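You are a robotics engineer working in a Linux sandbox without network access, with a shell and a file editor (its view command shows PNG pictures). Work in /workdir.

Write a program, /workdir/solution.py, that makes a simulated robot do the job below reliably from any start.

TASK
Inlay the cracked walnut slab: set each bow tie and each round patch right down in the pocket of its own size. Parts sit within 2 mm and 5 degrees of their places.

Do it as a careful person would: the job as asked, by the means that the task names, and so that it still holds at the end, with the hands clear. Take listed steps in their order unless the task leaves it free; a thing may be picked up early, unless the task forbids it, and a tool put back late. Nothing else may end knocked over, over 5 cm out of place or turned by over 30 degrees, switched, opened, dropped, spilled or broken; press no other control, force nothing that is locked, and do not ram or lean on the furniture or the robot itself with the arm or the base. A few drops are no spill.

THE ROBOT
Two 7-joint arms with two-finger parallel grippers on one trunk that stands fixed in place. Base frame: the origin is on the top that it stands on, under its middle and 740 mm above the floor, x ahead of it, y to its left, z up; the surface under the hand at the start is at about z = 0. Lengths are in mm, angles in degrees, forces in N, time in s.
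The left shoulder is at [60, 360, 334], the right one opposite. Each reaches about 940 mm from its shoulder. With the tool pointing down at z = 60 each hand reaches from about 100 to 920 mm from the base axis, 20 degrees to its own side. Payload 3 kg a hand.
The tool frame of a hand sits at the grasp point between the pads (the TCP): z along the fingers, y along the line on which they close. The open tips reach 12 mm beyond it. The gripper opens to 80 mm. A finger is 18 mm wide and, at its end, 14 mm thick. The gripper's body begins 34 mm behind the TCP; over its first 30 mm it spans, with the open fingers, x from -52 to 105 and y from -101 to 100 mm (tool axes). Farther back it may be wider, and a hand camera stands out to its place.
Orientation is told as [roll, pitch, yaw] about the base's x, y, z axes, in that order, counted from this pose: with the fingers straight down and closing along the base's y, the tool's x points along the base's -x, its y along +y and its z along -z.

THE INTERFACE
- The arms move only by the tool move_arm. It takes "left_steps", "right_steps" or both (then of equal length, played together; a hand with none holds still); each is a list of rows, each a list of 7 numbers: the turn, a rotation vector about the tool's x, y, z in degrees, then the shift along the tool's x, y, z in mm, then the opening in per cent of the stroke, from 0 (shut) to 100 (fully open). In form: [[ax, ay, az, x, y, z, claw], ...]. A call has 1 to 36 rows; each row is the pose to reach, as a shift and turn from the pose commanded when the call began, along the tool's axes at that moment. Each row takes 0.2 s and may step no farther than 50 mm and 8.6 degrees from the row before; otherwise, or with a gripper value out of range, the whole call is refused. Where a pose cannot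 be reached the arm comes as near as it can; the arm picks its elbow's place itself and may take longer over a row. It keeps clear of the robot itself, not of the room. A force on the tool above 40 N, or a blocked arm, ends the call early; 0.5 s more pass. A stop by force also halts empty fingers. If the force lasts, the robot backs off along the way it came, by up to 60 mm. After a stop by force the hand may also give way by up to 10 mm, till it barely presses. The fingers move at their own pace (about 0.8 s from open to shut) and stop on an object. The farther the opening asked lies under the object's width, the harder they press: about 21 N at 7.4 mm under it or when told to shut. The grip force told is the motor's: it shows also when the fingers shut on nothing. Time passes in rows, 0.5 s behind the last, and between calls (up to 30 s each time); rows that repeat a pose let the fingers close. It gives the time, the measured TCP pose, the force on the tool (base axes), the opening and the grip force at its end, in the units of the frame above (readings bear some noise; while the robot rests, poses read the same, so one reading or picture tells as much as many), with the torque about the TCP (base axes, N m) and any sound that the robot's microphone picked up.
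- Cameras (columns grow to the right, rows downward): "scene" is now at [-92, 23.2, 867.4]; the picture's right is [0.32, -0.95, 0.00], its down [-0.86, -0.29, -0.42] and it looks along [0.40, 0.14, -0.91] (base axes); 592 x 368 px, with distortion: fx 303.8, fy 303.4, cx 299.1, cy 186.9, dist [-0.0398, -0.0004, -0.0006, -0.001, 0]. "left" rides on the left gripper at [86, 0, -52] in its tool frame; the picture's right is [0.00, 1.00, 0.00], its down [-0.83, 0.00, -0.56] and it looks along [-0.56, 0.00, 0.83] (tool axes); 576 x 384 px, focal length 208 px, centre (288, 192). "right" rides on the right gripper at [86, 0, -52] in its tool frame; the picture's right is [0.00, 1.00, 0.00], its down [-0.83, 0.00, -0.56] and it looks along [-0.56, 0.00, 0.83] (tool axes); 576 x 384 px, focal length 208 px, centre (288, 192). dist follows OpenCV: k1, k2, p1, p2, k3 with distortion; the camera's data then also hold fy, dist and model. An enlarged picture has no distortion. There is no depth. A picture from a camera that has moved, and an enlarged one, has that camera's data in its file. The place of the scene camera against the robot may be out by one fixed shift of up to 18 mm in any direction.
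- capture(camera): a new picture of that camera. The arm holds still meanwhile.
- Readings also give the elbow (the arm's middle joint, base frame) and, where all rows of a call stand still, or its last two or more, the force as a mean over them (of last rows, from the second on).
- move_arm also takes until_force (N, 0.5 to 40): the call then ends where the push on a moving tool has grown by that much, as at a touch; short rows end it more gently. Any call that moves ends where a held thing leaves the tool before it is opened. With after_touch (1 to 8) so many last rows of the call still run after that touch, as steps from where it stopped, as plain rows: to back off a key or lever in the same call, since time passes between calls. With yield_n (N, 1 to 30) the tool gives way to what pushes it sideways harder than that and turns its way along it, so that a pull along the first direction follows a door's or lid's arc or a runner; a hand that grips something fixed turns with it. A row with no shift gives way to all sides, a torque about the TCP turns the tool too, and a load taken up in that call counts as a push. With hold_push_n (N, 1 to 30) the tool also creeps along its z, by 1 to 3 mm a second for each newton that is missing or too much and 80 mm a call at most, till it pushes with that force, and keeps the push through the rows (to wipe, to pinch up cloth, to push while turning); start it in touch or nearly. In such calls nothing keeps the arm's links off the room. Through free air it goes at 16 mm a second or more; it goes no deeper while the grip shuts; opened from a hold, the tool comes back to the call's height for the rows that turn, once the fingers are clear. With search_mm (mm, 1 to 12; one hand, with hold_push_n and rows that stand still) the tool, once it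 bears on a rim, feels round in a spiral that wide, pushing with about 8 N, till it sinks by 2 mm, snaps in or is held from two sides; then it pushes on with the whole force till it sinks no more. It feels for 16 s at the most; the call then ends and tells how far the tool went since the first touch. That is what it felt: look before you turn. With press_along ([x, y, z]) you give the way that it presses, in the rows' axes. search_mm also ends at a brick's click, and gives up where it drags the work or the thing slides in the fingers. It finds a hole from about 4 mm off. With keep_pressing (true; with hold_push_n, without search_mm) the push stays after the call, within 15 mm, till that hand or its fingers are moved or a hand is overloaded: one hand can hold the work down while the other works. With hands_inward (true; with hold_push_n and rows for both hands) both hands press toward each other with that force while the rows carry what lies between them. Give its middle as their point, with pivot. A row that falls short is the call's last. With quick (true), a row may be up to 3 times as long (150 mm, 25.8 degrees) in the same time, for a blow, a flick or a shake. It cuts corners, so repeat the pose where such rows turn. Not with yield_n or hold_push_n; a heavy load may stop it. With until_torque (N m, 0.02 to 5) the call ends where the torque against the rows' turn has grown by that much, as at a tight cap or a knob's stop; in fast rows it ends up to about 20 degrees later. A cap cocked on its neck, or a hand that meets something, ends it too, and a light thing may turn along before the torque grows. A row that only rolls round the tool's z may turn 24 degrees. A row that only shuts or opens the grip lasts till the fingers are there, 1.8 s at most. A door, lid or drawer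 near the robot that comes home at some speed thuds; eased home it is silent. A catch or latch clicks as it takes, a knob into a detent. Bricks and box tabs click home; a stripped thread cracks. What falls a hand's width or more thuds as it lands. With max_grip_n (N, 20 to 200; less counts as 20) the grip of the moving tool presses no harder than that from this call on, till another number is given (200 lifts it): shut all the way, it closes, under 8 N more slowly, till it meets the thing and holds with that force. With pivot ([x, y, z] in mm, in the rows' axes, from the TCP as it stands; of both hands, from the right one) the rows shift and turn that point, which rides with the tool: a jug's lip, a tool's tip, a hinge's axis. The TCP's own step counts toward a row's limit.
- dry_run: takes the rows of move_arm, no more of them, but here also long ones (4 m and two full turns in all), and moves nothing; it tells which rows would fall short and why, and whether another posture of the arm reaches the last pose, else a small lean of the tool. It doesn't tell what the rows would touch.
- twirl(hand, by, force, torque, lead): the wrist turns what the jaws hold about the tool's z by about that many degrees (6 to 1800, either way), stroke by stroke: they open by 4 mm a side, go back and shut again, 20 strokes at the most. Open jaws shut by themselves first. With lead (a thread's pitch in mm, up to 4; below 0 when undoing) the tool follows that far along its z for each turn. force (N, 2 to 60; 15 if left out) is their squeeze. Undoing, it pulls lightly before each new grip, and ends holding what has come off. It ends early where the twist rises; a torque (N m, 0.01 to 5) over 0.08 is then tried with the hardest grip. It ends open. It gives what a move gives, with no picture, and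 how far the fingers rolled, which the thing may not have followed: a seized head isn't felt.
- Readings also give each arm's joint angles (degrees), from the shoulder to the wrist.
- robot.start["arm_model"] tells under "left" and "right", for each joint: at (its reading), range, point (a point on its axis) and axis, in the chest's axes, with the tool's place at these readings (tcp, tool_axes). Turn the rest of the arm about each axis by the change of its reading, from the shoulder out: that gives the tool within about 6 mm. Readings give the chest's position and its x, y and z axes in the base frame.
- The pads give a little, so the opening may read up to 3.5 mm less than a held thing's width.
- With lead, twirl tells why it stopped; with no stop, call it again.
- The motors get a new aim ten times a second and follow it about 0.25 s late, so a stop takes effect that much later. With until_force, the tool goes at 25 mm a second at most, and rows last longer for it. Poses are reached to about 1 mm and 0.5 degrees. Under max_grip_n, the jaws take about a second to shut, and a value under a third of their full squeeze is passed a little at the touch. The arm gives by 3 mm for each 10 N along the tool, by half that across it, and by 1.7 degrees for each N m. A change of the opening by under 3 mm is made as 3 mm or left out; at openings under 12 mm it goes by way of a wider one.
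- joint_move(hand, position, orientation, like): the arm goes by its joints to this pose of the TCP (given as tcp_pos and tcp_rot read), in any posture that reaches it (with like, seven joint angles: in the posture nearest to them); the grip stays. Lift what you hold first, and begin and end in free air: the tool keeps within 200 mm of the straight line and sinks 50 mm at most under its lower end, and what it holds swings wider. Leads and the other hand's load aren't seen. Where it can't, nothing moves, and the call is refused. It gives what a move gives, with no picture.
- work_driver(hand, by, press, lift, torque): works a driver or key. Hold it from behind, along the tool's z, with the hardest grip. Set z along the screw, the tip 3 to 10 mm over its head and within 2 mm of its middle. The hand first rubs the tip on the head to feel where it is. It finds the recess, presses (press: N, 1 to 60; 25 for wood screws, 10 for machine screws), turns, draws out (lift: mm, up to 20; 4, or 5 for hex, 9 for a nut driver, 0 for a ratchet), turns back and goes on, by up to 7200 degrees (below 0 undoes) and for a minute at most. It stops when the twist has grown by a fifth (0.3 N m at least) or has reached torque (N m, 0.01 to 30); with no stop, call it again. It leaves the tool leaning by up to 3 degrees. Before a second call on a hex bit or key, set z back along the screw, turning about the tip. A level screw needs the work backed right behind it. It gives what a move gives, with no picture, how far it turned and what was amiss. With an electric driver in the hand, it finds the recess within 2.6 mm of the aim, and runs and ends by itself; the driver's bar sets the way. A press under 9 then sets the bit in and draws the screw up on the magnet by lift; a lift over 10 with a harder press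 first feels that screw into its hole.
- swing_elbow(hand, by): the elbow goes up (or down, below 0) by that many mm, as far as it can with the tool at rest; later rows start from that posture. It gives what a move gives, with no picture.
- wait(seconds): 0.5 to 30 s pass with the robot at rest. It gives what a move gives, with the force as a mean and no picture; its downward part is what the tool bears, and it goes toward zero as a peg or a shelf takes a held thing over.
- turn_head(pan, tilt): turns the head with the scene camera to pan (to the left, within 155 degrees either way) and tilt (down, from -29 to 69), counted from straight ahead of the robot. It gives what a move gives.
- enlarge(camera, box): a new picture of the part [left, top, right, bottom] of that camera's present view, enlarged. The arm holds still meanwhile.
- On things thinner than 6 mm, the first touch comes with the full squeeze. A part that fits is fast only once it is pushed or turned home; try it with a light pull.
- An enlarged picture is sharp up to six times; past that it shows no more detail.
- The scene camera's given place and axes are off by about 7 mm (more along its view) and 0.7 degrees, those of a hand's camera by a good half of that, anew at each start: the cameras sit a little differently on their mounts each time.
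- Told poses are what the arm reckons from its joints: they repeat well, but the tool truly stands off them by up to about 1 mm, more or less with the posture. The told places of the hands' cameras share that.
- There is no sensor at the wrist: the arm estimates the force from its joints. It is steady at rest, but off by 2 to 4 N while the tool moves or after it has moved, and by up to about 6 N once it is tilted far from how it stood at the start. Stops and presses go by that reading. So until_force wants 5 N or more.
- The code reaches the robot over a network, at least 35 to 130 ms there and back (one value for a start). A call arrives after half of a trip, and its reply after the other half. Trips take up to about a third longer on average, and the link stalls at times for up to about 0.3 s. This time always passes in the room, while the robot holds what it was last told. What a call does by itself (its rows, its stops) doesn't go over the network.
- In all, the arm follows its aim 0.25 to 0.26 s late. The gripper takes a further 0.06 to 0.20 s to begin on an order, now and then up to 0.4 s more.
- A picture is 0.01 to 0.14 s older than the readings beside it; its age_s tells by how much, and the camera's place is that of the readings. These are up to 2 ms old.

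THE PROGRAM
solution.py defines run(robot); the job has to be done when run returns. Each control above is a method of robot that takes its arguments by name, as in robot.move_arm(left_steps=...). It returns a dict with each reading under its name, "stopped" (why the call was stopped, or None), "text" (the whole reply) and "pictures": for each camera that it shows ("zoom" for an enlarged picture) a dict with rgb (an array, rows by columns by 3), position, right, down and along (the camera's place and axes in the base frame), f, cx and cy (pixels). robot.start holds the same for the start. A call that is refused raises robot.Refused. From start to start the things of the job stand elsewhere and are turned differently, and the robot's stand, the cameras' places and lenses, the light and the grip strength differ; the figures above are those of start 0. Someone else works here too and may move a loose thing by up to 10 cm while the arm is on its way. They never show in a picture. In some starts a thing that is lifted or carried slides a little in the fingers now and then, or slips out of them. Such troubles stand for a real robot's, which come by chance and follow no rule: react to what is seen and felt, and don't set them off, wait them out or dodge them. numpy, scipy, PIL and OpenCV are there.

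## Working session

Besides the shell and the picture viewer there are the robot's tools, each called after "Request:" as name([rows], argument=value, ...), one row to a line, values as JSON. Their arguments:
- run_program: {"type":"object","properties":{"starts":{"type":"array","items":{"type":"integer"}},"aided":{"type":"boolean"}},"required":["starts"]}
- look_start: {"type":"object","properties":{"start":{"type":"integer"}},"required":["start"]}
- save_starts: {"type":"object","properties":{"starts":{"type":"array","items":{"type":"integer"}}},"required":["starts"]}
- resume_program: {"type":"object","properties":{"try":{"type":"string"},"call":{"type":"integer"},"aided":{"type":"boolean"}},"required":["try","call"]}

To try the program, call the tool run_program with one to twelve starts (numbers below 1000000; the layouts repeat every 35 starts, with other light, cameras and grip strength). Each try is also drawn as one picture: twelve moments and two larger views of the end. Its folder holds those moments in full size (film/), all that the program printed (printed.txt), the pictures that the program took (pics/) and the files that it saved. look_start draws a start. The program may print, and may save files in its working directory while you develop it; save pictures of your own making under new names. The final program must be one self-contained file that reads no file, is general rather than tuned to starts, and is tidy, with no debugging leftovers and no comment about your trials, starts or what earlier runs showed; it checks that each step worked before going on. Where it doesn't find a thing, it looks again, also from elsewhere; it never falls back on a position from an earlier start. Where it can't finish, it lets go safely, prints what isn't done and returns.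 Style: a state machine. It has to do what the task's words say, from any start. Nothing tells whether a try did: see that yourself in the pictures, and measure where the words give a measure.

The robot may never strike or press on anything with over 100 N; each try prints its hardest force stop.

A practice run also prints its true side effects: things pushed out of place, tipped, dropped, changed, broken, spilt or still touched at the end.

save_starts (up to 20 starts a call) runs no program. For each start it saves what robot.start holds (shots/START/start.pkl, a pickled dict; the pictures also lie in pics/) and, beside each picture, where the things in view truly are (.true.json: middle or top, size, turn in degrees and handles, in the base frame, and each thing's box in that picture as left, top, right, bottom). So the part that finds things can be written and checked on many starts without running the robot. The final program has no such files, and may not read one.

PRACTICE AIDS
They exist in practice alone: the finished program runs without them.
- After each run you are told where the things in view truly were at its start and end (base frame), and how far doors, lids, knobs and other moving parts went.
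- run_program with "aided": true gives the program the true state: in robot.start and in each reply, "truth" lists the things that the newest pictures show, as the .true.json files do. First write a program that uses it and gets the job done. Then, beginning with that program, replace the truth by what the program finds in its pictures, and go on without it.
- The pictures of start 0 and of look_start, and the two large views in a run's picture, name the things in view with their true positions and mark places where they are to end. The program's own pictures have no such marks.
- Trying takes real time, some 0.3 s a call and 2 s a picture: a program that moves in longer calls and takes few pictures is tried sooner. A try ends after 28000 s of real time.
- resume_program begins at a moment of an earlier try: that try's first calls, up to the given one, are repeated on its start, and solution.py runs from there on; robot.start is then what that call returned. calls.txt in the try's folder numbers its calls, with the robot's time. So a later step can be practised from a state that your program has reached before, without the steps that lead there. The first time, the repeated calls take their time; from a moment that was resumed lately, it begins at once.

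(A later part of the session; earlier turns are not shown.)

```bash
cd /workdir && wc -l src/*.py && cat dev/build.sh && cat src/a_head.py src/b_vision.py
```

```text
  109 src/a_head.py
  298 src/b_vision.py
  126 src/c_kin.py
  104 src/d_arm.py
  283 src/e_find.py
  398 src/f_room.py
  566 src/g_job.py
 1884 total
#!/bin/bash
# dev/build.sh [dev] : concatenate src/ into solution.py; with "dev" the logging wrapper is appended
cd /workdir; cat src/[a-g]_*.py > solution.py
[ "$1" = dev ] && cat dev/log.py $2 >> solution.py
python3 -m py_compile solution.py && wc -l solution.py
"""Inlay the cracked walnut slab: seat every bow tie and round patch in its pocket.

Lengths are in mm, angles in degrees, forces in N.  Poses are 4 x 4 matrices in
the base frame; a part's own frame sits at its middle, with x along a bow tie.
"""
from dataclasses import dataclass
from enum import Enum, auto
from functools import lru_cache
from itertools import compress, islice, product

import cv2
import numpy as np
from scipy.ndimage import gaussian_filter1d
from scipy.optimize import least_squares, minimize
from scipy.sparse.csgraph import dijkstra
from scipy.spatial.transform import Rotation

# The kit, in the order of the leaflet: (form, length or diameter).
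KIT = [("tie", 96), ("tie", 84), ("tie", 72), ("tie", 72), ("tie", 60), ("tie", 60),
       ("tie", 48), ("tie", 48), ("round", 35), ("round", 30), ("round", 25),
       ("round", 20), ("round", 20)]
KINDS = list(dict.fromkeys(KIT))
FORMS = ("tie", "round")
THICK = 21.0                     # of every part
CHAMFER = 1.0
TIE_END, TIE_WAIST = 0.38, 0.16  # widths as shares of the length
POCKET_PLAY = 0.15               # on each side
POCKET_DEPTH = 10.0
SLAB_TOP = 39.0
SLAB_SIZE = (470.0, 266.0)
LEAFLET_SIZE = (420.0, 193.0, 265.0)
WORK_AREA = (390.0, 630.0)       # the bench, beyond and to each side of the slab's middle
SIDE = {"left": 1, "right": -1}


# ------------------------------------------------------------------ poses

def frame(position=(0, 0, 0), axes=None):
    pose = np.eye(4)
    pose[:3, 3] = position
    if axes is not None:
        pose[:3, :3] = axes
    return pose


def turn(vector):
    """The rotation matrix of a rotation vector."""
    return Rotation.from_rotvec(np.array(vector, float), degrees=True).as_matrix()


def turn_of(axes):
    """The rotation vector of a rotation matrix."""
    return Rotation.from_matrix(axes).as_rotvec(degrees=True)


def upright(position, yaw=0.0):
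    return frame(position, turn([0, 0, yaw]))


def step(six):
    """The pose change of a shift and a rotation vector."""
    return frame(six[:3], turn(six[3:]))


def moved(pose, shift):
    return frame(pose[:3, 3] + shift, pose[:3, :3])


def between(a, b, share):
    spin = turn(share * turn_of(a[:3, :3].T @ b[:3, :3]))
    return frame(a[:3, 3] + share * (b[:3, 3] - a[:3, 3]), a[:3, :3] @ spin)


def apply(pose, points):
    return np.asarray(points, float) @ pose[:3, :3].T + pose[:3, 3]


def yaw_of(pose):
    return np.degrees(np.arctan2(pose[1, 0], pose[0, 0]))


def tilt_of(pose):
    """How far the pose's z stands off the vertical, either way up."""
    return np.degrees(np.arccos(min(1.0, abs(pose[2, 2]))))


def apart(a, b):
    """The level distance between two poses."""
    return np.linalg.norm(a[:2, 3] - b[:2, 3])


def wrap(angle, period=360.0):
    return (angle + period / 2) % period - period / 2


def unit(v):
    return v / np.maximum(np.linalg.norm(v, axis=-1, keepdims=True), 1e-12)


inv = np.linalg.inv
UP = np.array([0.0, 0.0, 1.0])
FINGERS_DOWN = np.diag([-1.0, 1.0, -1.0])


def hand_pose(position, yaw=0.0, pitch=0.0, roll=0.0):
    axes = Rotation.from_euler("xyz", [roll, pitch, yaw], degrees=True).as_matrix()
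    return frame(position, axes @ FINGERS_DOWN)


# ------------------------------------------------------------------ shapes

def rim(kind, inset):
    """The outline of a kind, drawn in by an inset, as convex polygons."""
    form, size = kind
    if form == "round":
        a = np.linspace(0, 2 * np.pi, 72, endpoint=False)
        return [np.c_[np.cos(a), np.sin(a)] * (size / 2 - inset)]
    slope = TIE_END - TIE_WAIST
    end, waist = size / 2 - inset, TIE_WAIST * size / 2 - inset * np.hypot(1, slope)
    wide = waist + slope * end
    half = np.array([[0, -waist], [end, -wide], [end, wide], [0, waist]])
    return [half, -half]


def layers(kind, levels):
    """Convex pieces made of outlines at (height, inset) levels."""
    rings = [[np.c_[p, np.full(len(p), z)] for p in rim(kind, inset)] for z, inset in levels]
    return [np.vstack(piece) for piece in zip(*rings)]


@lru_cache(None)
def part_shape(kind):
    h = THICK / 2
    return layers(kind, [(-h, CHAMFER), (CHAMFER - h, 0), (h - CHAMFER, 0), (h, CHAMFER)])


@lru_cache(None)
def layers_coarse(kind):
    """A part's shape with fewer corners, drawn in by the half pixel that drawing it adds."""
    pieces = layers(kind, [(z * (THICK / 2 - 0.5), 0.5) for z in (-1, 1)])
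    return [piece[::3 if kind[0] == "round" else 1] for piece in pieces]


@lru_cache(None)
def pocket_shape(kind):
    return layers(kind, [(0, -POCKET_PLAY)])


def half_size(kind):
    form, size = kind
    return np.array([size, size * TIE_END if form == "tie" else size, THICK]) / 2


def corners(half):
    return np.array([[x, y, z] for x in (-1, 1) for y in (-1, 1) for z in (-1, 1)]) * half


@dataclass(eq=False)
class Box:
    pose: np.ndarray
    half: np.ndarray

    def distance(self, points):
        out = np.abs(apply(inv(self.pose), points)) - self.half
        return np.linalg.norm(np.maximum(out, 0), axis=-1) + np.minimum(out.max(-1), 0)

    def blocks(self, eye, points):
        """Whether the box lies between an eye and each point."""
        local = inv(self.pose)
        start = apply(local, eye)
        way = apply(local, points) - start + 1e-9
        a, b = (-self.half - start) / way, (self.half - start) / way
        enter, leave = np.minimum(a, b).max(-1), np.maximum(a, b).min(-1)
        return (enter < leave) & (enter < 1) & (leave > 0)


class Drum(Box):
    """An upright cylinder."""

    def distance(self, points):
        x, y, z = np.moveaxis(apply(inv(self.pose), points), -1, 0)
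        return super().distance(apply(self.pose, np.stack([np.hypot(x, y), 0 * y, z], -1)))


def hand_boxes(tool, width):
    """What hides things from a hand's own camera: its fingers and its body."""
    boxes = [Box(tool @ frame([0, 0, -64]), np.array([24, 105, 31]))]
    for s in (-1, 1):
        boxes.append(Box(tool @ frame([0, s * (width / 2 + 9), 0]), np.array([11, 8.5, 14])))
        boxes.append(Box(tool @ frame([0, s * (width / 2 + 19), -22]), np.array([13, 15, 13])))
    return boxes


# ------------------------------------------------------------------ pictures

BLEED = 0.7  # how many pixels a colour spreads past its edge


class View:
    """A picture, the pose of its camera, and the things known to stand in its way."""

    def __init__(self, picture, mount, cast, blockers):
        axes = np.stack([picture[k] for k in ("right", "down", "along")], 1)
        self.told = frame(picture["position"], Rotation.from_matrix(axes).as_matrix())
        self.pose = self.told @ mount
        self.f = picture["f"]
        self.centre = np.array([picture["cx"], picture["cy"]]) - 0.5
        self.rgb = picture["rgb"].astype(np.float32)
        self.size = np.array(self.rgb.shape[1::-1])
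        self.blockers = list(blockers)
        log = np.log(cv2.GaussianBlur(self.rgb, (0, 0), 0.8) + 4)
        self.hue = -np.diff(log, axis=-1) - np.float32(cast)  # log red/green, log green/blue
        self.light = log[..., 1]

    def balance(self):
        """Make the dark bench grey, and give the change of hue that this took."""
        cast = np.median(self.hue[self.light < np.percentile(self.light, 30)], 0)
        self.hue -= cast
        return cast

    def project(self, points, pose=None):
        local = apply(inv(self.pose if pose is None else pose), points)
        return local[..., :2] / np.maximum(local[..., 2:], 1e-3) * self.f + self.centre

    def pixels_per_mm(self, point):
        return self.f / max(apply(inv(self.pose), point)[2], 1.0)

    def sees(self, points, border=3):
        uv = self.project(points)
        seen = ((uv >= border) & (uv < self.size - border)).all(-1)
        for box in self.blockers:
            seen &= ~box.blocks(self.pose[:3, 3], points)
        return seen

    def sample(self, image, points):
        uv = self.project(points).astype(np.float32)
        return cv2.remap(np.float32(image), uv[..., 0], uv[..., 1], cv2.INTER_LINEAR)

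    def stuff(self, form):
        """How much each pixel looks like maple (for a tie) or red wood (for a round)."""
        red, yellow = self.hue[..., 0], self.hue[..., 1]
        if form == "round":
            return ramp(red - 0.5 * np.maximum(yellow, 0), 0.19, 0.27)
        maple = (ramp(yellow, 0.05, 0.11) * ramp(red, -0.07, -0.03)
                 * ramp(0.68 * yellow - red, -0.02, 0.02))
        strength = maple * yellow * np.exp(self.light)  # weak where maple only tints a shadow
        return maple * ramp(strength / (cv2.blur(strength, (7, 7)).max() + 1e-3), 0.1, 0.2)

    def walnut(self):
        red, yellow = self.hue[..., 0], self.hue[..., 1]
        return ramp(red, 0.06, 0.12) * ramp(red - 0.45 * yellow, -0.02, 0.03)

    def paper(self):
        grey = ramp(-np.abs(self.hue).max(-1), -0.25, -0.15)
        return grey * ramp(self.light - np.percentile(self.light, 15), 0.6, 0.9)


def ramp(x, low, high):
    return np.clip((x - low) / (high - low), 0, 1)


def grid(low, high, z):
    """A level grid of points, 1 mm apart, with x along its columns."""
    x, y = np.meshgrid(np.arange(low[0], high[0]), np.arange(low[1], high[1]))
    return np.stack([x, y, np.full(x.shape, z)], -1).astype(float)


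def visible(view, points):
    """Which points of a grid a view shows."""
    coarse = view.sees(points[::4, ::4]).astype(np.uint8)
    return cv2.resize(coarse, points.shape[1::-1], interpolation=cv2.INTER_NEAREST) > 0


@lru_cache(None)
def stencil(kind, yaw):
    """Weights that give 1 on an outline of this kind with nothing round it."""
    half = kind[1] // 2 + 12

    def drawn(inset):
        image = np.zeros((2 * half + 1,) * 2, np.uint8)
        for polygon in rim(kind, inset):
            points = polygon @ turn([0, 0, yaw])[:2, :2].T + half
            cv2.fillConvexPoly(image, np.int32(np.round(points * 16)), 1, shift=4)
        return image.astype(np.float32)
    inside, around = drawn(1.0), drawn(-4.0) - drawn(-1.0)
    return inside / inside.sum() - around / around.sum()


def find_outlines(plan, low, kinds, least):
    """The outlines of these kinds in a top view, best first: (kind, [x, y], yaw, score)."""
    count, _, boxes, _ = cv2.connectedComponentsWithStats(np.uint8(plan > 0.5))
    marks = np.zeros(plan.shape, np.uint8)
    for x, y, w, h, area in boxes[1:]:
        if area > 100:
            marks[max(y - 6, 0):y + h + 6, max(x - 6, 0):x + w + 6] = 1
    count, _, boxes, _ = cv2.connectedComponentsWithStats(marks)
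    found = []
    for x, y, w, h, _ in boxes[1:]:
        patch = np.float32(plan[y:y + h, x:x + w])
        tries = [(k, yaw) for k in kinds if k[1] < np.hypot(w, h)
                 for yaw in (range(-90, 90, 5) if k[0] == "tie" else [0])]
        best, which = np.zeros(patch.shape, np.float32), np.zeros(patch.shape, int)
        for i, (kind, yaw) in enumerate(tries):
            score = cv2.filter2D(patch, -1, stencil(kind, yaw), borderType=cv2.BORDER_CONSTANT)
            which[score > best] = i
            best = np.maximum(best, score)
        while best.max() > least:
            row, column = np.unravel_index(best.argmax(), best.shape)
            kind, yaw = tries[which[row, column]]
            found.append((kind, np.array(low) + [x + column, y + row], yaw, float(best.max())))
            box = corners(half_size(kind) + 6)[::2, :2] @ turn([0, 0, yaw])[:2, :2].T
            cv2.fillConvexPoly(best, cv2.convexHull(np.int32(box + [column, row])), 0)
    return sorted(found, key=lambda f: -f[3])


def silhouette(view, pieces, pose):
    """Points (in the shape's frame) round a shape's outline in a view, and outward normals."""
    hulls = []
    for piece in pieces:
        uv = view.project(apply(pose, piece))
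        order = cv2.convexHull(np.float32(uv), returnPoints=False).ravel()
        order = np.append(order, order[0])
        hulls.append((piece[order], uv[order]))
    points, normals = [], []
    for i, (solid, flat) in enumerate(hulls):
        sides = np.diff(flat, axis=0)
        length = np.linalg.norm(sides, axis=1) + 1e-9
        ends = np.cumsum(length)
        stations = (np.arange(90) + 0.5) / 90 * ends[-1]
        k = np.searchsorted(ends, stations)
        share = 1 - (ends[k] - stations) / length[k]
        point = solid[k] + share[:, None] * (solid[k + 1] - solid[k])
        uv = view.project(apply(pose, point))
        normal = unit(sides[k] @ [[0, -1], [1, 0]])
        normal *= np.sign(((uv - flat.mean(0)) * normal).sum(1))[:, None]
        for _, other in hulls[:i] + hulls[i + 1:]:
            free = [cv2.pointPolygonTest(np.float32(other), tuple(p), True) < -2 for p in uv]
            point, normal, uv = point[free], normal[free], uv[free]
        points.append(point)
        normals.append(normal)
    return np.vstack(points), np.vstack(normals)


def find_edges(view, mask, uv, normals, reach):
    """Where along each normal (pixels) a mask ends, where the picture's own edge lies next to
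    that, and whether the mask clearly ends at all."""
    steps = np.arange(-reach - 6, reach + 6.1, 0.5)
    lines = np.float32(uv[:, None] + normals[:, None] * steps[:, None])

    def along(image):
        return cv2.remap(image, lines[..., 0], lines[..., 1], cv2.INTER_LINEAR,
                         borderMode=cv2.BORDER_REPLICATE)
    fall = -gaussian_filter1d(along(np.float32(mask)), 3.0, axis=1, order=1) * 7.5
    fall[:, np.abs(steps) > reach] = 0
    at = (fall * (1 - 0.4 * np.abs(steps) / reach)).argmax(1)
    rows = np.arange(len(uv))
    rough, clear = steps[at] - BLEED, fall[rows, at] > 0.3
    change = np.linalg.norm(gaussian_filter1d(along(view.rgb), 1.6, axis=1, order=1), axis=-1)
    a, b, c = change[:, :-2], change[:, 1:-1], change[:, 2:]
    at = (b * (b >= a) * (b >= c) * np.exp(-((steps[1:-1] - rough[:, None]) / 2.1) ** 2)).argmax(1)
    a, b, c = a[rows, at], b[rows, at], c[rows, at]
    return rough, steps[at + 1] + np.clip(0.25 * (c - a) / (2 * b - a - c + 1e-6), -1, 1), clear


@dataclass
class Fit:
    pose: np.ndarray
    scale: float
    seen: float   # the share of the outline that is in view
    agree: float  # the share of that which lies on an edge


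def fit_shape(view, mask, pieces, guess, slack, reach=4.0, stretch=1e-4):
    """Fit a shape's outline to the edges of a mask.

    slack holds the expected errors of the guess along and about its own axes, stretch
    that of the size; reach is how far off (mm) the edges may lie at first.
    """
    sigma = np.append(np.maximum(slack, 1e-3), stretch)
    x = np.zeros(7)
    per_mm = view.pixels_per_mm(guess[:3, 3])

    def image_of(x, points):
        return view.project(apply(guess @ step(x[:6]), points * (1 + x[6])))
    for share in (1, 1, 0.6, 0.35, 0.2, 0, 0):
        pose = guess @ step(x[:6])
        points, normals = silhouette(view, pieces, pose)
        seen = view.sees(apply(pose, points))
        if seen.sum() < 12:
            return Fit(pose, 1.0, 0.0, 0.0)
        points, normals = points[seen], normals[seen]
        span = max(share * reach * per_mm, 0.8 * per_mm, 3.0)
        uv = image_of(x, points)
        rough, fine, clear = find_edges(view, mask, uv, normals, span)
        slope = np.stack([((image_of(x + d, points) - uv) * normals).sum(1) / 1e-3
                          for d in np.eye(7) * 1e-3], 1)
        noise = max(0.3 * share * span, 0.25 * per_mm, 0.6)
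        for _ in range(6):
            gone = ((image_of(x, points) - uv) * normals).sum(1)
            finer = (share == 0) & (np.abs(fine - gone) < np.abs(rough - gone) + noise)
            miss = np.where(finer, fine, rough) - gone
            weight = clear / (1 + (miss / noise) ** 2) ** 2 / (1 + share * 3) ** 2
            normal = slope.T @ (slope * weight[:, None]) + np.diag(sigma ** -2.0)
            x = x + np.linalg.solve(normal, slope.T @ (weight * miss) - x / sigma ** 2)
    good = clear & (np.abs(miss) < max(1.1, 0.4 * per_mm))
    return Fit(guess @ step(x[:6]), 1 + x[6], seen.mean(), good.mean())
```

```bash
cd /workdir && cat src/g_job.py
```

```text
# ------------------------------------------------------------------ the job

class State(Enum):
    RISE = auto()
    FIND_SLAB = auto()
    MAP_POCKETS = auto()
    CALIBRATE = auto()
    SURVEY = auto()
    CHOOSE = auto()
    EXAMINE = auto()
    CHECK_SLAB = auto()
    APPROACH = auto()
    PICK = auto()
    SET_DOWN = auto()
    RECOVER = auto()
    CARRY = auto()
    AIM = auto()
    INSERT = auto()
    PRESS = auto()
    INSPECT = auto()
    FINISH = auto()


MOST_FAILURES = 8  # for one pocket in one round
MOST_SURVEYS = 4   # for one missing part
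MOST_ROUNDS = 3    # over all the pockets
MOST_STATES = 700


def area(low, high, z):
    return [[x, y, z] for x in (low[0], high[0]) for y in (low[1], high[1])]


def name_of(kind):
    return f"{kind[1]} mm " + ("bow tie" if kind[0] == "tie" else "round patch")


class Job:
    """The state machine.  Each state's method does its step and names the next state."""

    def __init__(self, robot):
        self.arms = [Arm(robot, name) for name in SIDE]
        self.room = Room(self.arms)
        self.arm = self.arms[0]  # the one at work
        self.pocket = None       # the one being filled
        self.part = None         # the one meant for it
        self.way = None          # the Reach to that part
        self.taker = None        # the arm and holds for seating it, if it needs a new grip first
        self.in_hand = None      # the held part's pose in the tool's frame
        self.goal = None         # the tool's pose with that part seated
        self.dismissed = []      # strays that were examined in vain
        self.slab_in_doubt = False
        self.surveys = 0
        self.rounds = 0

    def run(self):
        state = State.RISE
        try:
            for _ in range(MOST_STATES):
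                if state is State.FINISH:
                    break
                state = getattr(self, state.name.lower())()
        except Exception as error:
            print(f"Stopped in {state.name}: {error!r}")
        self.finish()

    def setback(self, why, state):
        """Count a failure against the pocket in hand and go on to a state that mends it."""
        print(f"{name_of(self.pocket.kind)}: {why}")
        self.pocket.failures += 1
        return state

    # -------------------------------------------------------------- getting about

    def holding(self):
        return self.in_hand is not None and self.arm.width > self.way.hold.width - 6

    def travel(self, arm, posture):
        """Take an arm to a posture, with the other one parked.  True if it got there."""
        other = self.room.other(arm)
        if posture is not arm.parked and np.abs(other.joints - other.parked).max() > 15:
            self.travel(other, other.parked)
        loaded = arm is self.arm and self.in_hand is not None
        load = Box(self.in_hand, half_size(self.part.kind)) if loaded else None
        for attempt in range(4):
            route = self.room.route(arm, posture, hand_balls(arm.width, load))
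            if route is None:
                if attempt or arm.pose[2, 3] > 110:
                    return False
                arm.go(moved(arm.pose, 40 * UP), until_force=15)
                continue
            failed = arm.follow(route, 90 if loaded else 260)
            if failed is None:
                return True
            bumped = arm.stopped
            arm.rest()
            if loaded and not self.holding():
                return False
            self.room.barred.append((arm, failed))
            if bumped:
                arm.go(moved(arm.pose, 25 * UP), until_force=15)
        return False

    def let_go(self):
        """Lower the held part straight down until it bears, and leave it there."""
        arm, self.in_hand = self.arm, None
        arm.go(moved(arm.pose, (TIP - arm.pose[2, 3]) * UP), 5, until_force=6)
        arm.jaws(min(arm.width + 14, STROKE))
        arm.go(back(arm.pose, STAND_OFF), until_force=15)

    # -------------------------------------------------------------- looking

    def hidden_by(self):
        """What may stand between a camera and a loose part."""
        seated = [Box(p.pose, half_size(p.kind) + 2) for p in self.room.seated()]
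        return seated + (self.room.leaflet or [])

    def view_from(self, arm, pose, points=None):
        """A view with the empty hand at a pose, or None if it can't go there."""
        posture = self.room.posture(arm, [pose])[0]
        if posture is None or not self.travel(arm, posture):
            return None
        if arm.opening < STROKE:
            arm.jaws(STROKE)
        return arm.look(points, self.hidden_by())

    def overview(self, arm, shift=(0, 0, 0), enlarged=True):
        """A view of the whole slab from above."""
        slab = self.room.slab
        pose = hand_pose(slab.pose[:3, 3] * [1, 1, 0] + [40, 0, 335] + shift, 0, 22)
        outline = apply(slab.pose, corners(slab.half * [1.04, 0.9, 1])[1::2])
        return self.view_from(arm, pose, outline if enlarged else None)

    def views_of(self, place, distance, half, count):
        """So many views of a square round a place: one from above, then from all sides."""
        lookouts, views = self.room.lookouts(place, distance), []

        def rank(way):
            along = (way.pose @ CAMERA)[:3, 2]
            new = min((np.linalg.norm(along - v.pose[:3, 2]) for v in views), default=-along[2])
            return way.cost + 30 * (way.arm is not self.arm) - 500 * new
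        while lookouts and len(views) < count:
            way = min(lookouts, key=rank)
            lookouts.remove(way)
            view = self.view_from(way.arm, way.pose, area(place - half, place + half, place[2]))
            if view:
                views.append(view)
                self.arm = way.arm
        return views

    def note_parts(self, view, low, high):
        """Bring the lists of loose parts and of strays up to date within an area."""
        room = self.room
        found = find_parts(view, low, high, room.slab)

        def stays(part):
            place = part.pose[:3, 3]
            inside = ((place[:2] > np.add(low, 55)) & (place[:2] < np.subtract(high, 55))).all()
            shown = inside and view.sees(apply(part.pose, corners(part.box.half))).all()
            there = part.examined and view.sample(view.stuff(part.kind[0]), place[None, None]) > 0.5
            return (there or not shown) and all(apart(part.pose, new.pose) > 15 for new in found)
        room.parts = [p for p in room.parts if stays(p)] + found
        strays = [s for s in room.strays if all(p.box.distance(s.place) > 8 for p in found)]
        strays += find_strays(view, low, high, room.slab, room.seated() + room.parts)
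        room.strays = []
        for stray in sorted(strays, key=lambda s: -s.size):
            noted = [s.place for s in self.dismissed + room.strays if s.form == stray.form]
            if all(np.linalg.norm((stray.place - place)[:2]) > 30 for place in noted):
                room.strays.append(stray)

    def missing(self, form):
        """The kinds of a form of which a part is neither seated nor known to lie anywhere."""
        known = [p.kind for p in self.room.seated() + self.room.parts]
        return [k for k in KINDS if k[0] == form and known.count(k) < KIT.count(k)]

    # -------------------------------------------------------------- learning the scene

    def rise(self):
        for arm in self.arms:
            arm.go(moved(arm.pose, max(TALL + 70 - arm.pose[2, 3], 0) * UP), 45)
        for arm in self.arms:
            self.travel(arm, arm.parked)
        return State.FIND_SLAB

    def find_slab(self):
        for x, y, pitch in ((380, 200, 25), (430, 100, 30), (370, 280, 10)):
            views = []
            for arm in self.arms:
                view = self.view_from(arm, hand_pose([x, arm.side * y, TALL + 50], 0, pitch))
                if view:
                    arm.cast = arm.cast + view.balance()
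                    views.append(view)
            self.room.slab = find_slab(views)
            if self.room.slab:
                return State.MAP_POCKETS
        print("The slab is not in sight.")
        return State.FINISH

    def map_pockets(self):
        room = self.room
        for shift, arm in product(((0, 0, 0), (30, 50, 0), (-20, -50, 0)), self.arms[::-1]):
            view = self.overview(arm, shift)
            found = find_pockets(view, room.slab) if view else []
            if len(found) > len(room.pockets):
                room.pockets = sorted(found, key=lambda p: KINDS.index(p.kind))
            if len(room.pockets) == len(KIT):
                break
        if len(room.pockets) < 4:
            print("The pockets are not in sight.")
            return State.FINISH
        return State.CALIBRATE

    def calibrate(self):
        """Find how each camera sits on its hand, from the pockets seen from several sides."""
        slab, pockets = self.room.slab, self.room.pockets
        x, y = slab.pose[:2, 3]
        stations = ((-80, 0, 30), (0, -65, 22), (0, 0, 5), (0, 65, 22), (80, 0, 30))
        for arm in self.arms[::-1]:
            views = [self.overview(arm)]
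            middle = np.array([x - 20, np.clip(arm.side * 10, y - 110, y + 110), SLAB_TOP])
            for distance in (250, 330):
                for aside, yaw, pitch in stations:
                    target = middle + [0, aside, 0]
                    shown = area(target - [80, 130, 0], target + [120, 130, 0], SLAB_TOP)
                    views.append(self.view_from(arm, facing(target, distance, yaw, pitch), shown))
                views = list(filter(None, views))
                for _ in range(2):
                    sightings = [find_pockets(view, slab) for view in views]
                    arm.mount, places, misfit = calibrate(views, sightings, pockets)
                    for view in views:
                        view.pose = view.told @ arm.mount
                    for pocket, place in zip(pockets, places):
                        pocket.pose = frame(place, pocket.pose[:3, :3])
                if misfit < 0.4 and sum(len(s) > 2 for s in sightings) >= 5:
                    break
            else:
                print(f"The {arm.name} camera's views don't agree.")
                return State.FINISH
            self.room.slab = find_slab(views[:1]) or slab
        return State.SURVEY

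    def survey(self):
        """Look over the whole bench, each time from other places."""
        room = self.room
        x, y = room.slab.pose[:2, 3]
        ahead, aside = ((0, 0), (40, 90), (-10, -90), (80, 30))[self.surveys % 4]
        self.surveys += 1
        middle = self.arms[int(y > 0)]
        strips = [(middle, y - 250, y + 250), (self.arms[0], y + 130, y + WORK_AREA[1]),
                  (self.arms[1], y - WORK_AREA[1], y - 130)]
        for arm, y0, y1 in sorted(strips, key=lambda strip: strip[0] is not middle):
            for hand_x, pitch, x0, x1 in ((x + 100, 12, 260, x + 330), (350, 30, -20, 380)):
                pose = hand_pose([hand_x + ahead, (y0 + y1) / 2 + aside, TALL + 40], 0, pitch)
                view = self.view_from(arm, pose, area((x0, y0), (x1, y1), 0))
                if view and not room.leaflet:
                    leaflet = find_leaflet(arm.look(), room.slab)
                    room.leaflet = None if leaflet is None else leaflet_boxes(leaflet)
                    view.blockers += room.leaflet or []
                if view:
                    self.note_parts(view, (x0, y0), (x1, y1))
                    self.arm = arm
        if not room.leaflet and self.surveys < MOST_SURVEYS:
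            return State.SURVEY
        return State.CHOOSE

    def examine(self):
        """Find out from several sides what a stray is and how it lies."""
        room = self.room
        views = self.views_of(room.strays[0].place, 240, 80, 4)
        stray, known = room.strays.pop(0), room.seated() + room.parts
        kinds = self.missing(stray.form)
        part = len(views) > 1 and find_any_pose(views, kinds, stray.place, room.slab, known)
        if not part:
            self.dismissed.append(stray)
            return State.CHOOSE
        for pocket in room.pockets:
            home = np.linalg.norm((pocket.seat - part.pose)[:3, 3]) < 5 and tilt_of(part.pose) < 12
            if home and pocket.kind == part.kind and pocket.failures < MOST_FAILURES:
                for way, _ in room.seatings(pocket):
                    if self.travel(way.arm, way.posture) and way.arm.go(moved(way.pose, 30 * UP)):
                        self.arm, self.pocket, self.part = way.arm, pocket, part
                        return State.PRESS
        room.parts.append(part)
        return State.CHOOSE

    def check_slab(self):
        """Find the slab and its pockets anew, and see whether anything lies on it."""
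        room, self.slab_in_doubt = self.room, False
        view = self.overview(self.arm, enlarged=False)
        slab = view and find_slab([view])
        if slab and apart(slab.pose, room.slab.pose) > 6:
            spin = wrap(yaw_of(slab.pose) - yaw_of(room.slab.pose), 180)
            slab.pose = upright(slab.pose[:3, 3], yaw_of(room.slab.pose) + spin)
            for pocket in room.pockets:
                pocket.pose = slab.pose @ inv(room.slab.pose) @ pocket.pose
            room.slab = slab
        view = self.overview(self.arm)
        if view:
            for seen, pocket in product(find_pockets(view, room.slab), room.pockets):
                if seen.kind == pocket.kind and apart(seen.pose, pocket.pose) < 22:
                    pocket.pose = seen.pose
            outline = apply(room.slab.pose, corners(room.slab.half))[:, :2]
            self.note_parts(view, outline.min(0), outline.max(0))
        return State.CHOOSE

    # -------------------------------------------------------------- fetching a part

    def choose(self):
        """Take the next empty pocket, and decide which arm fetches which part for it."""
        room = self.room
        if self.slab_in_doubt:
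            return State.CHECK_SLAB
        room.strays = [stray for stray in room.strays if self.missing(stray.form)]
        if room.strays:
            return State.EXAMINE
        empty = [p for p in room.pockets if not p.filled and p.failures < MOST_FAILURES]
        if not empty:
            return State.INSPECT
        self.pocket = empty[0]
        parts = [p for p in room.parts if p.kind == self.pocket.kind]
        if not parts and self.surveys < MOST_SURVEYS:
            return State.SURVEY
        self.way, self.taker = self.plan(parts)
        if not self.way:
            self.pocket.failures, self.surveys = MOST_FAILURES, 1
            return self.setback("out of reach" if parts else "not found", State.CHOOSE)
        self.arm, self.part = self.way.arm, self.way.part
        return State.APPROACH

    def plan(self, parts):
        """The best way to grip one of some parts, and the taker if that grip can't seat it."""
        room, best = self.room, None
        seatings = room.seatings(self.pocket)
        for (insertion, holds), part in product(seatings, parts):
            later = insertion.cost + 15 * (insertion.arm is not self.arm)
            if not is_tipped(part) and (not best or best.cost > later + holds[0].cost):
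                best = cheapest([best, room.grasp(insertion.arm, part, holds, later)])
        if best or not seatings:
            return best, None
        for arm, part in product(self.arms, parts):
            best = cheapest([best, room.grasp(arm, part, all_holds(part))])
        return best, (seatings[0][0].arm, seatings[0][1])

    def approach(self):
        """Hover over the part and make sure that it still lies there."""
        arm, way, part = self.arm, self.way, self.part
        if not self.travel(arm, way.posture):
            self.room.failed.append(way)
            return self.setback("no way to it", State.CHOOSE)
        arm.jaws(way.opening)
        view = arm.look(apply(part.pose, corners(part.box.half + 12)), self.hidden_by())
        fit = fit_part(view, part, reach=6)
        if fit.seen < 0.2:
            return State.PICK
        if fit.agree < (0.3 if part.examined else 0.5):
            self.room.failed.append(way)
            return self.setback("no longer where it was", State.RECOVER)
        before, part.pose = part.pose, fit.pose
        if apart(before, part.pose) > 4:
            return self.setback("has shifted", State.CHOOSE)
        way.pose, way.start = (part.pose @ inv(before) @ pose for pose in (way.pose, way.start))
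        return State.PICK

    def pick(self):
        arm, way, part = self.arm, self.way, self.part
        if arm.go(between(way.start, way.pose, 0.4), until_force=10):
            arm.go(way.pose, until_force=10)
        if arm.miss(way.pose) > 3:
            arm.go(way.start)
            self.room.failed += [way, way]
            return self.setback("the fingers don't get round it", State.CHOOSE)
        arm.jaws(0)
        if abs(arm.width - way.hold.width) > 5:
            arm.jaws(way.opening)
            arm.go(way.start)
            self.room.failed.append(way)
            return self.setback("no grip on it", State.RECOVER)
        self.in_hand = squared(inv(arm.pose) @ part.pose, part.kind)
        self.room.parts.remove(part)
        arm.go(way.start, 15)
        seen = self.holding() and self.measure_in_hand()
        if not self.holding():
            return self.slipped()
        return State.CARRY if seen and not self.taker else State.SET_DOWN

    def slipped(self):
        self.part.pose, self.in_hand = self.arm.pose @ self.in_hand, None
        return self.setback("slipped out of the fingers", State.RECOVER)

    def measure_in_hand(self):
        """See how the part sits between the fingers.  True if it was seen well."""
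        arm, kind = self.arm, self.part.kind
        view = arm.look(apply(arm.pose @ self.in_hand, corners(half_size(kind) + 9)))
        mask = view.stuff(kind[0])
        slack = [3, 2, 3, 3, 6, 3 if kind[0] == "tie" else 0]
        for lean, reach in ((0, 4), (0, 9), (-15, 6), (15, 6)):
            guess = arm.pose @ step([0, 0, 0, 0, lean, 0]) @ self.in_hand
            fit = fit_shape(view, mask, part_shape(kind), guess, slack, reach)
            if fit.seen > 0.25 and fit.agree > 0.65:
                self.in_hand = inv(arm.pose) @ fit.pose
                return True
        return False

    def set_down(self):
        """Put the held part on a free spot of the bench, to be gripped anew."""
        room, arm, part, grip = self.room, self.arm, self.part, self.way.hold
        part.pose = arm.pose @ self.in_hand
        taker = self.taker or (arm, seating_holds(part.kind))
        ways = (room.resting_places(arm, part, self.in_hand, grip, *taker)
                or room.resting_places(arm, part, self.in_hand, grip, arm, fetching_holds(part.kind)))
        for way in ways[:6]:
            if self.travel(arm, way.posture):
                break
            if not self.holding():
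                return self.slipped()
        else:
            self.let_go()
            return self.setback("no better place to put it down", State.RECOVER)
        rest = way.pose @ self.in_hand
        seen = self.measure_in_hand()
        down = rest @ inv(self.in_hand)
        if self.holding() and arm.go(moved(down, 12 * UP), until_force=10):
            arm.go(moved(down, -4 * UP), 3, until_force=6)
        arm.rest()
        if not self.holding():
            return self.slipped()
        self.in_hand = None
        arm.jaws(min(grip.width + 16, STROKE))
        arm.go(back(arm.pose, 20))
        arm.go(way.start)
        if seen or self.taker:
            room.parts.append(lying(part.kind, rest))
        else:
            room.strays.append(Stray(part.kind[0], rest[:3, 3]))
        self.pocket.failures += 1
        return State.CHOOSE

    def recover(self):
        """The part isn't where it should be: look round the place where it last was."""
        room, part = self.room, self.part
        place = part.pose[:3, 3] * [1, 1, 0]
        place[2] = THICK / 2 + SLAB_TOP * (room.slab.distance(place + 20 * UP) < 0)
        self.dismissed = []
        view = next(iter(self.views_of(place, 320, 180, 1)), None)
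        mistaken = part in room.parts
        if mistaken:
            room.parts.remove(part)
        if view:
            self.note_parts(view, place[:2] - 180, place[:2] + 180)
        for twin in [p for p in room.parts if mistaken and apart(p.pose, part.pose) < 5]:
            room.parts.remove(twin)
            room.strays.insert(0, Stray(twin.kind[0], twin.pose[:3, 3]))
        return State.CHOOSE

    # -------------------------------------------------------------- seating it

    def carry(self):
        way = self.room.insertion(self.arm, self.pocket, self.in_hand, self.way.hold.width)
        if way is None:
            return self.setback("this grip doesn't reach the pocket", State.SET_DOWN)
        if self.travel(self.arm, way.posture):
            return State.AIM
        if not self.holding():
            return self.slipped()
        self.room.failed.append(way)
        return self.setback("no way to the pocket", State.SET_DOWN)

    def aim(self):
        """See the held part and its pocket from the same place."""
        arm, pocket, kind = self.arm, self.pocket, self.pocket.kind
        seen = self.measure_in_hand()
        if not seen:
            arm.rest()
        if not self.holding():
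            return self.slipped()
        tips = apply(inv(self.in_hand), hand_balls(arm.width)[:, :3])[:, 2].min() + THICK / 2
        if not seen or tips < 6:
            return self.setback("sits badly in the fingers", State.SET_DOWN)
        held = arm.pose @ self.in_hand
        view = arm.look(apply(pocket.pose, corners(half_size(kind) * [1, 1, 0] + [9, 9, 0])),
                        [Box(held, half_size(kind) + 1), *self.hidden_by()])
        fit = fit_pocket(view, kind, pocket.pose)
        if fit.seen < 0.25 or fit.agree < 0.55:
            self.slab_in_doubt = True
            return self.setback("its pocket is not in sight", State.SET_DOWN)
        pocket.pose = upright([*fit.pose[:2, 3], SLAB_TOP], yaw_of(fit.pose))
        spin = yaw_of(held) - yaw_of(pocket.pose)
        if kind[0] == "tie":
            spin -= wrap(spin, 180)
        self.goal = pocket.seat @ upright([0, 0, 0], spin) @ inv(self.in_hand)
        return State.INSERT

    def insert(self):
        """Lower the part until it touches, and feel it into the pocket if it bears on the rim."""
        arm, goal = self.arm, self.goal

        def height():
            return arm.pose[2, 3] - goal[2, 3]
        if arm.go(moved(goal, 30 * UP)) and arm.go(moved(goal, 18 * UP)):
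            arm.go(moved(goal, -3 * UP), 4, until_force=7)
            if self.holding() and height() < 15 and apart(arm.pose, goal) < 3:
                arm.push(14, **({"search_mm": 3.5} if height() > 4 else {}))
        arm.rest()
        if self.holding() and height() < 5.5 and apart(arm.pose, goal) < 4:
            self.part.pose, self.in_hand = self.pocket.seat, None
            arm.jaws(arm.width + 10)
            arm.go(moved(arm.pose, 26 * UP), 13)
            return State.PRESS
        if self.holding():
            arm.go(moved(arm.pose, 30 * UP), 10)
        if not self.holding():
            return self.slipped()
        again = State.SET_DOWN if self.pocket.failures % 3 == 2 else State.CARRY
        return self.setback("didn't go in", again)

    def press(self):
        """Press the part home with the shut fingertips, and feel how high it stands."""
        room, arm, pocket = self.room, self.arm, self.pocket
        arm.jaws(0)
        tips = apply(frame(axes=arm.pose[:3, :3]), hand_balls(0)[:, :3])
        lowest = tips[tips[:, 2] < tips[:, 2].min() + 2].mean(0)
        touch = frame(pocket.seat[:3, 3] + THICK / 2 * UP - lowest, arm.pose[:3, :3])
        arm.go(moved(touch, -4 * UP), 3, until_force=8)
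        felt = bool(arm.stopped)
        if felt:
            arm.push(18)
        proud = arm.pose[2, 3] - touch[2, 3]
        arm.go(moved(arm.pose, 32 * UP))
        if not felt or abs(proud) > 1.8:
            return self.setback(f"stands {proud:.1f} mm off its seat", State.RECOVER)
        pocket.filled, self.surveys, room.failed, room.barred = True, 1, [], []
        return State.CHOOSE

    # -------------------------------------------------------------- the end

    def inspect(self):
        """Look over the slab, and go round again if a pocket is still empty."""
        room = self.room
        self.rounds += 1
        view = self.overview(self.arm, enlarged=False)
        for pocket in room.pockets if view else []:
            top = [[[x * pocket.kind[1], 0, THICK / 2] for x in (-0.3, -0.2, 0.2, 0.3)]]
            if view.sample(view.stuff(pocket.kind[0]), apply(pocket.seat, top)).mean() < 0.4:
                pocket.filled = False
        if all(p.filled for p in room.pockets) or self.rounds == MOST_ROUNDS:
            return State.FINISH
        for pocket in room.pockets:
            pocket.failures = 0
        self.dismissed, self.surveys, room.failed, room.barred = [], self.rounds, [], []
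        return State.SURVEY

    def finish(self):
        """Let go of anything still held, clear the hands away, and say what isn't done."""
        if self.in_hand is not None:
            self.let_go()
        for arm in self.arms:
            if arm.pose[2, 3] < TALL:
                self.travel(arm, arm.parked)
        left = list(KIT)
        for part in self.room.seated():
            left.remove(part.kind)
        print("Not seated: " + ", ".join(map(name_of, left)) if left else "All parts are seated.")


def run(robot):
    Job(robot).run()
```

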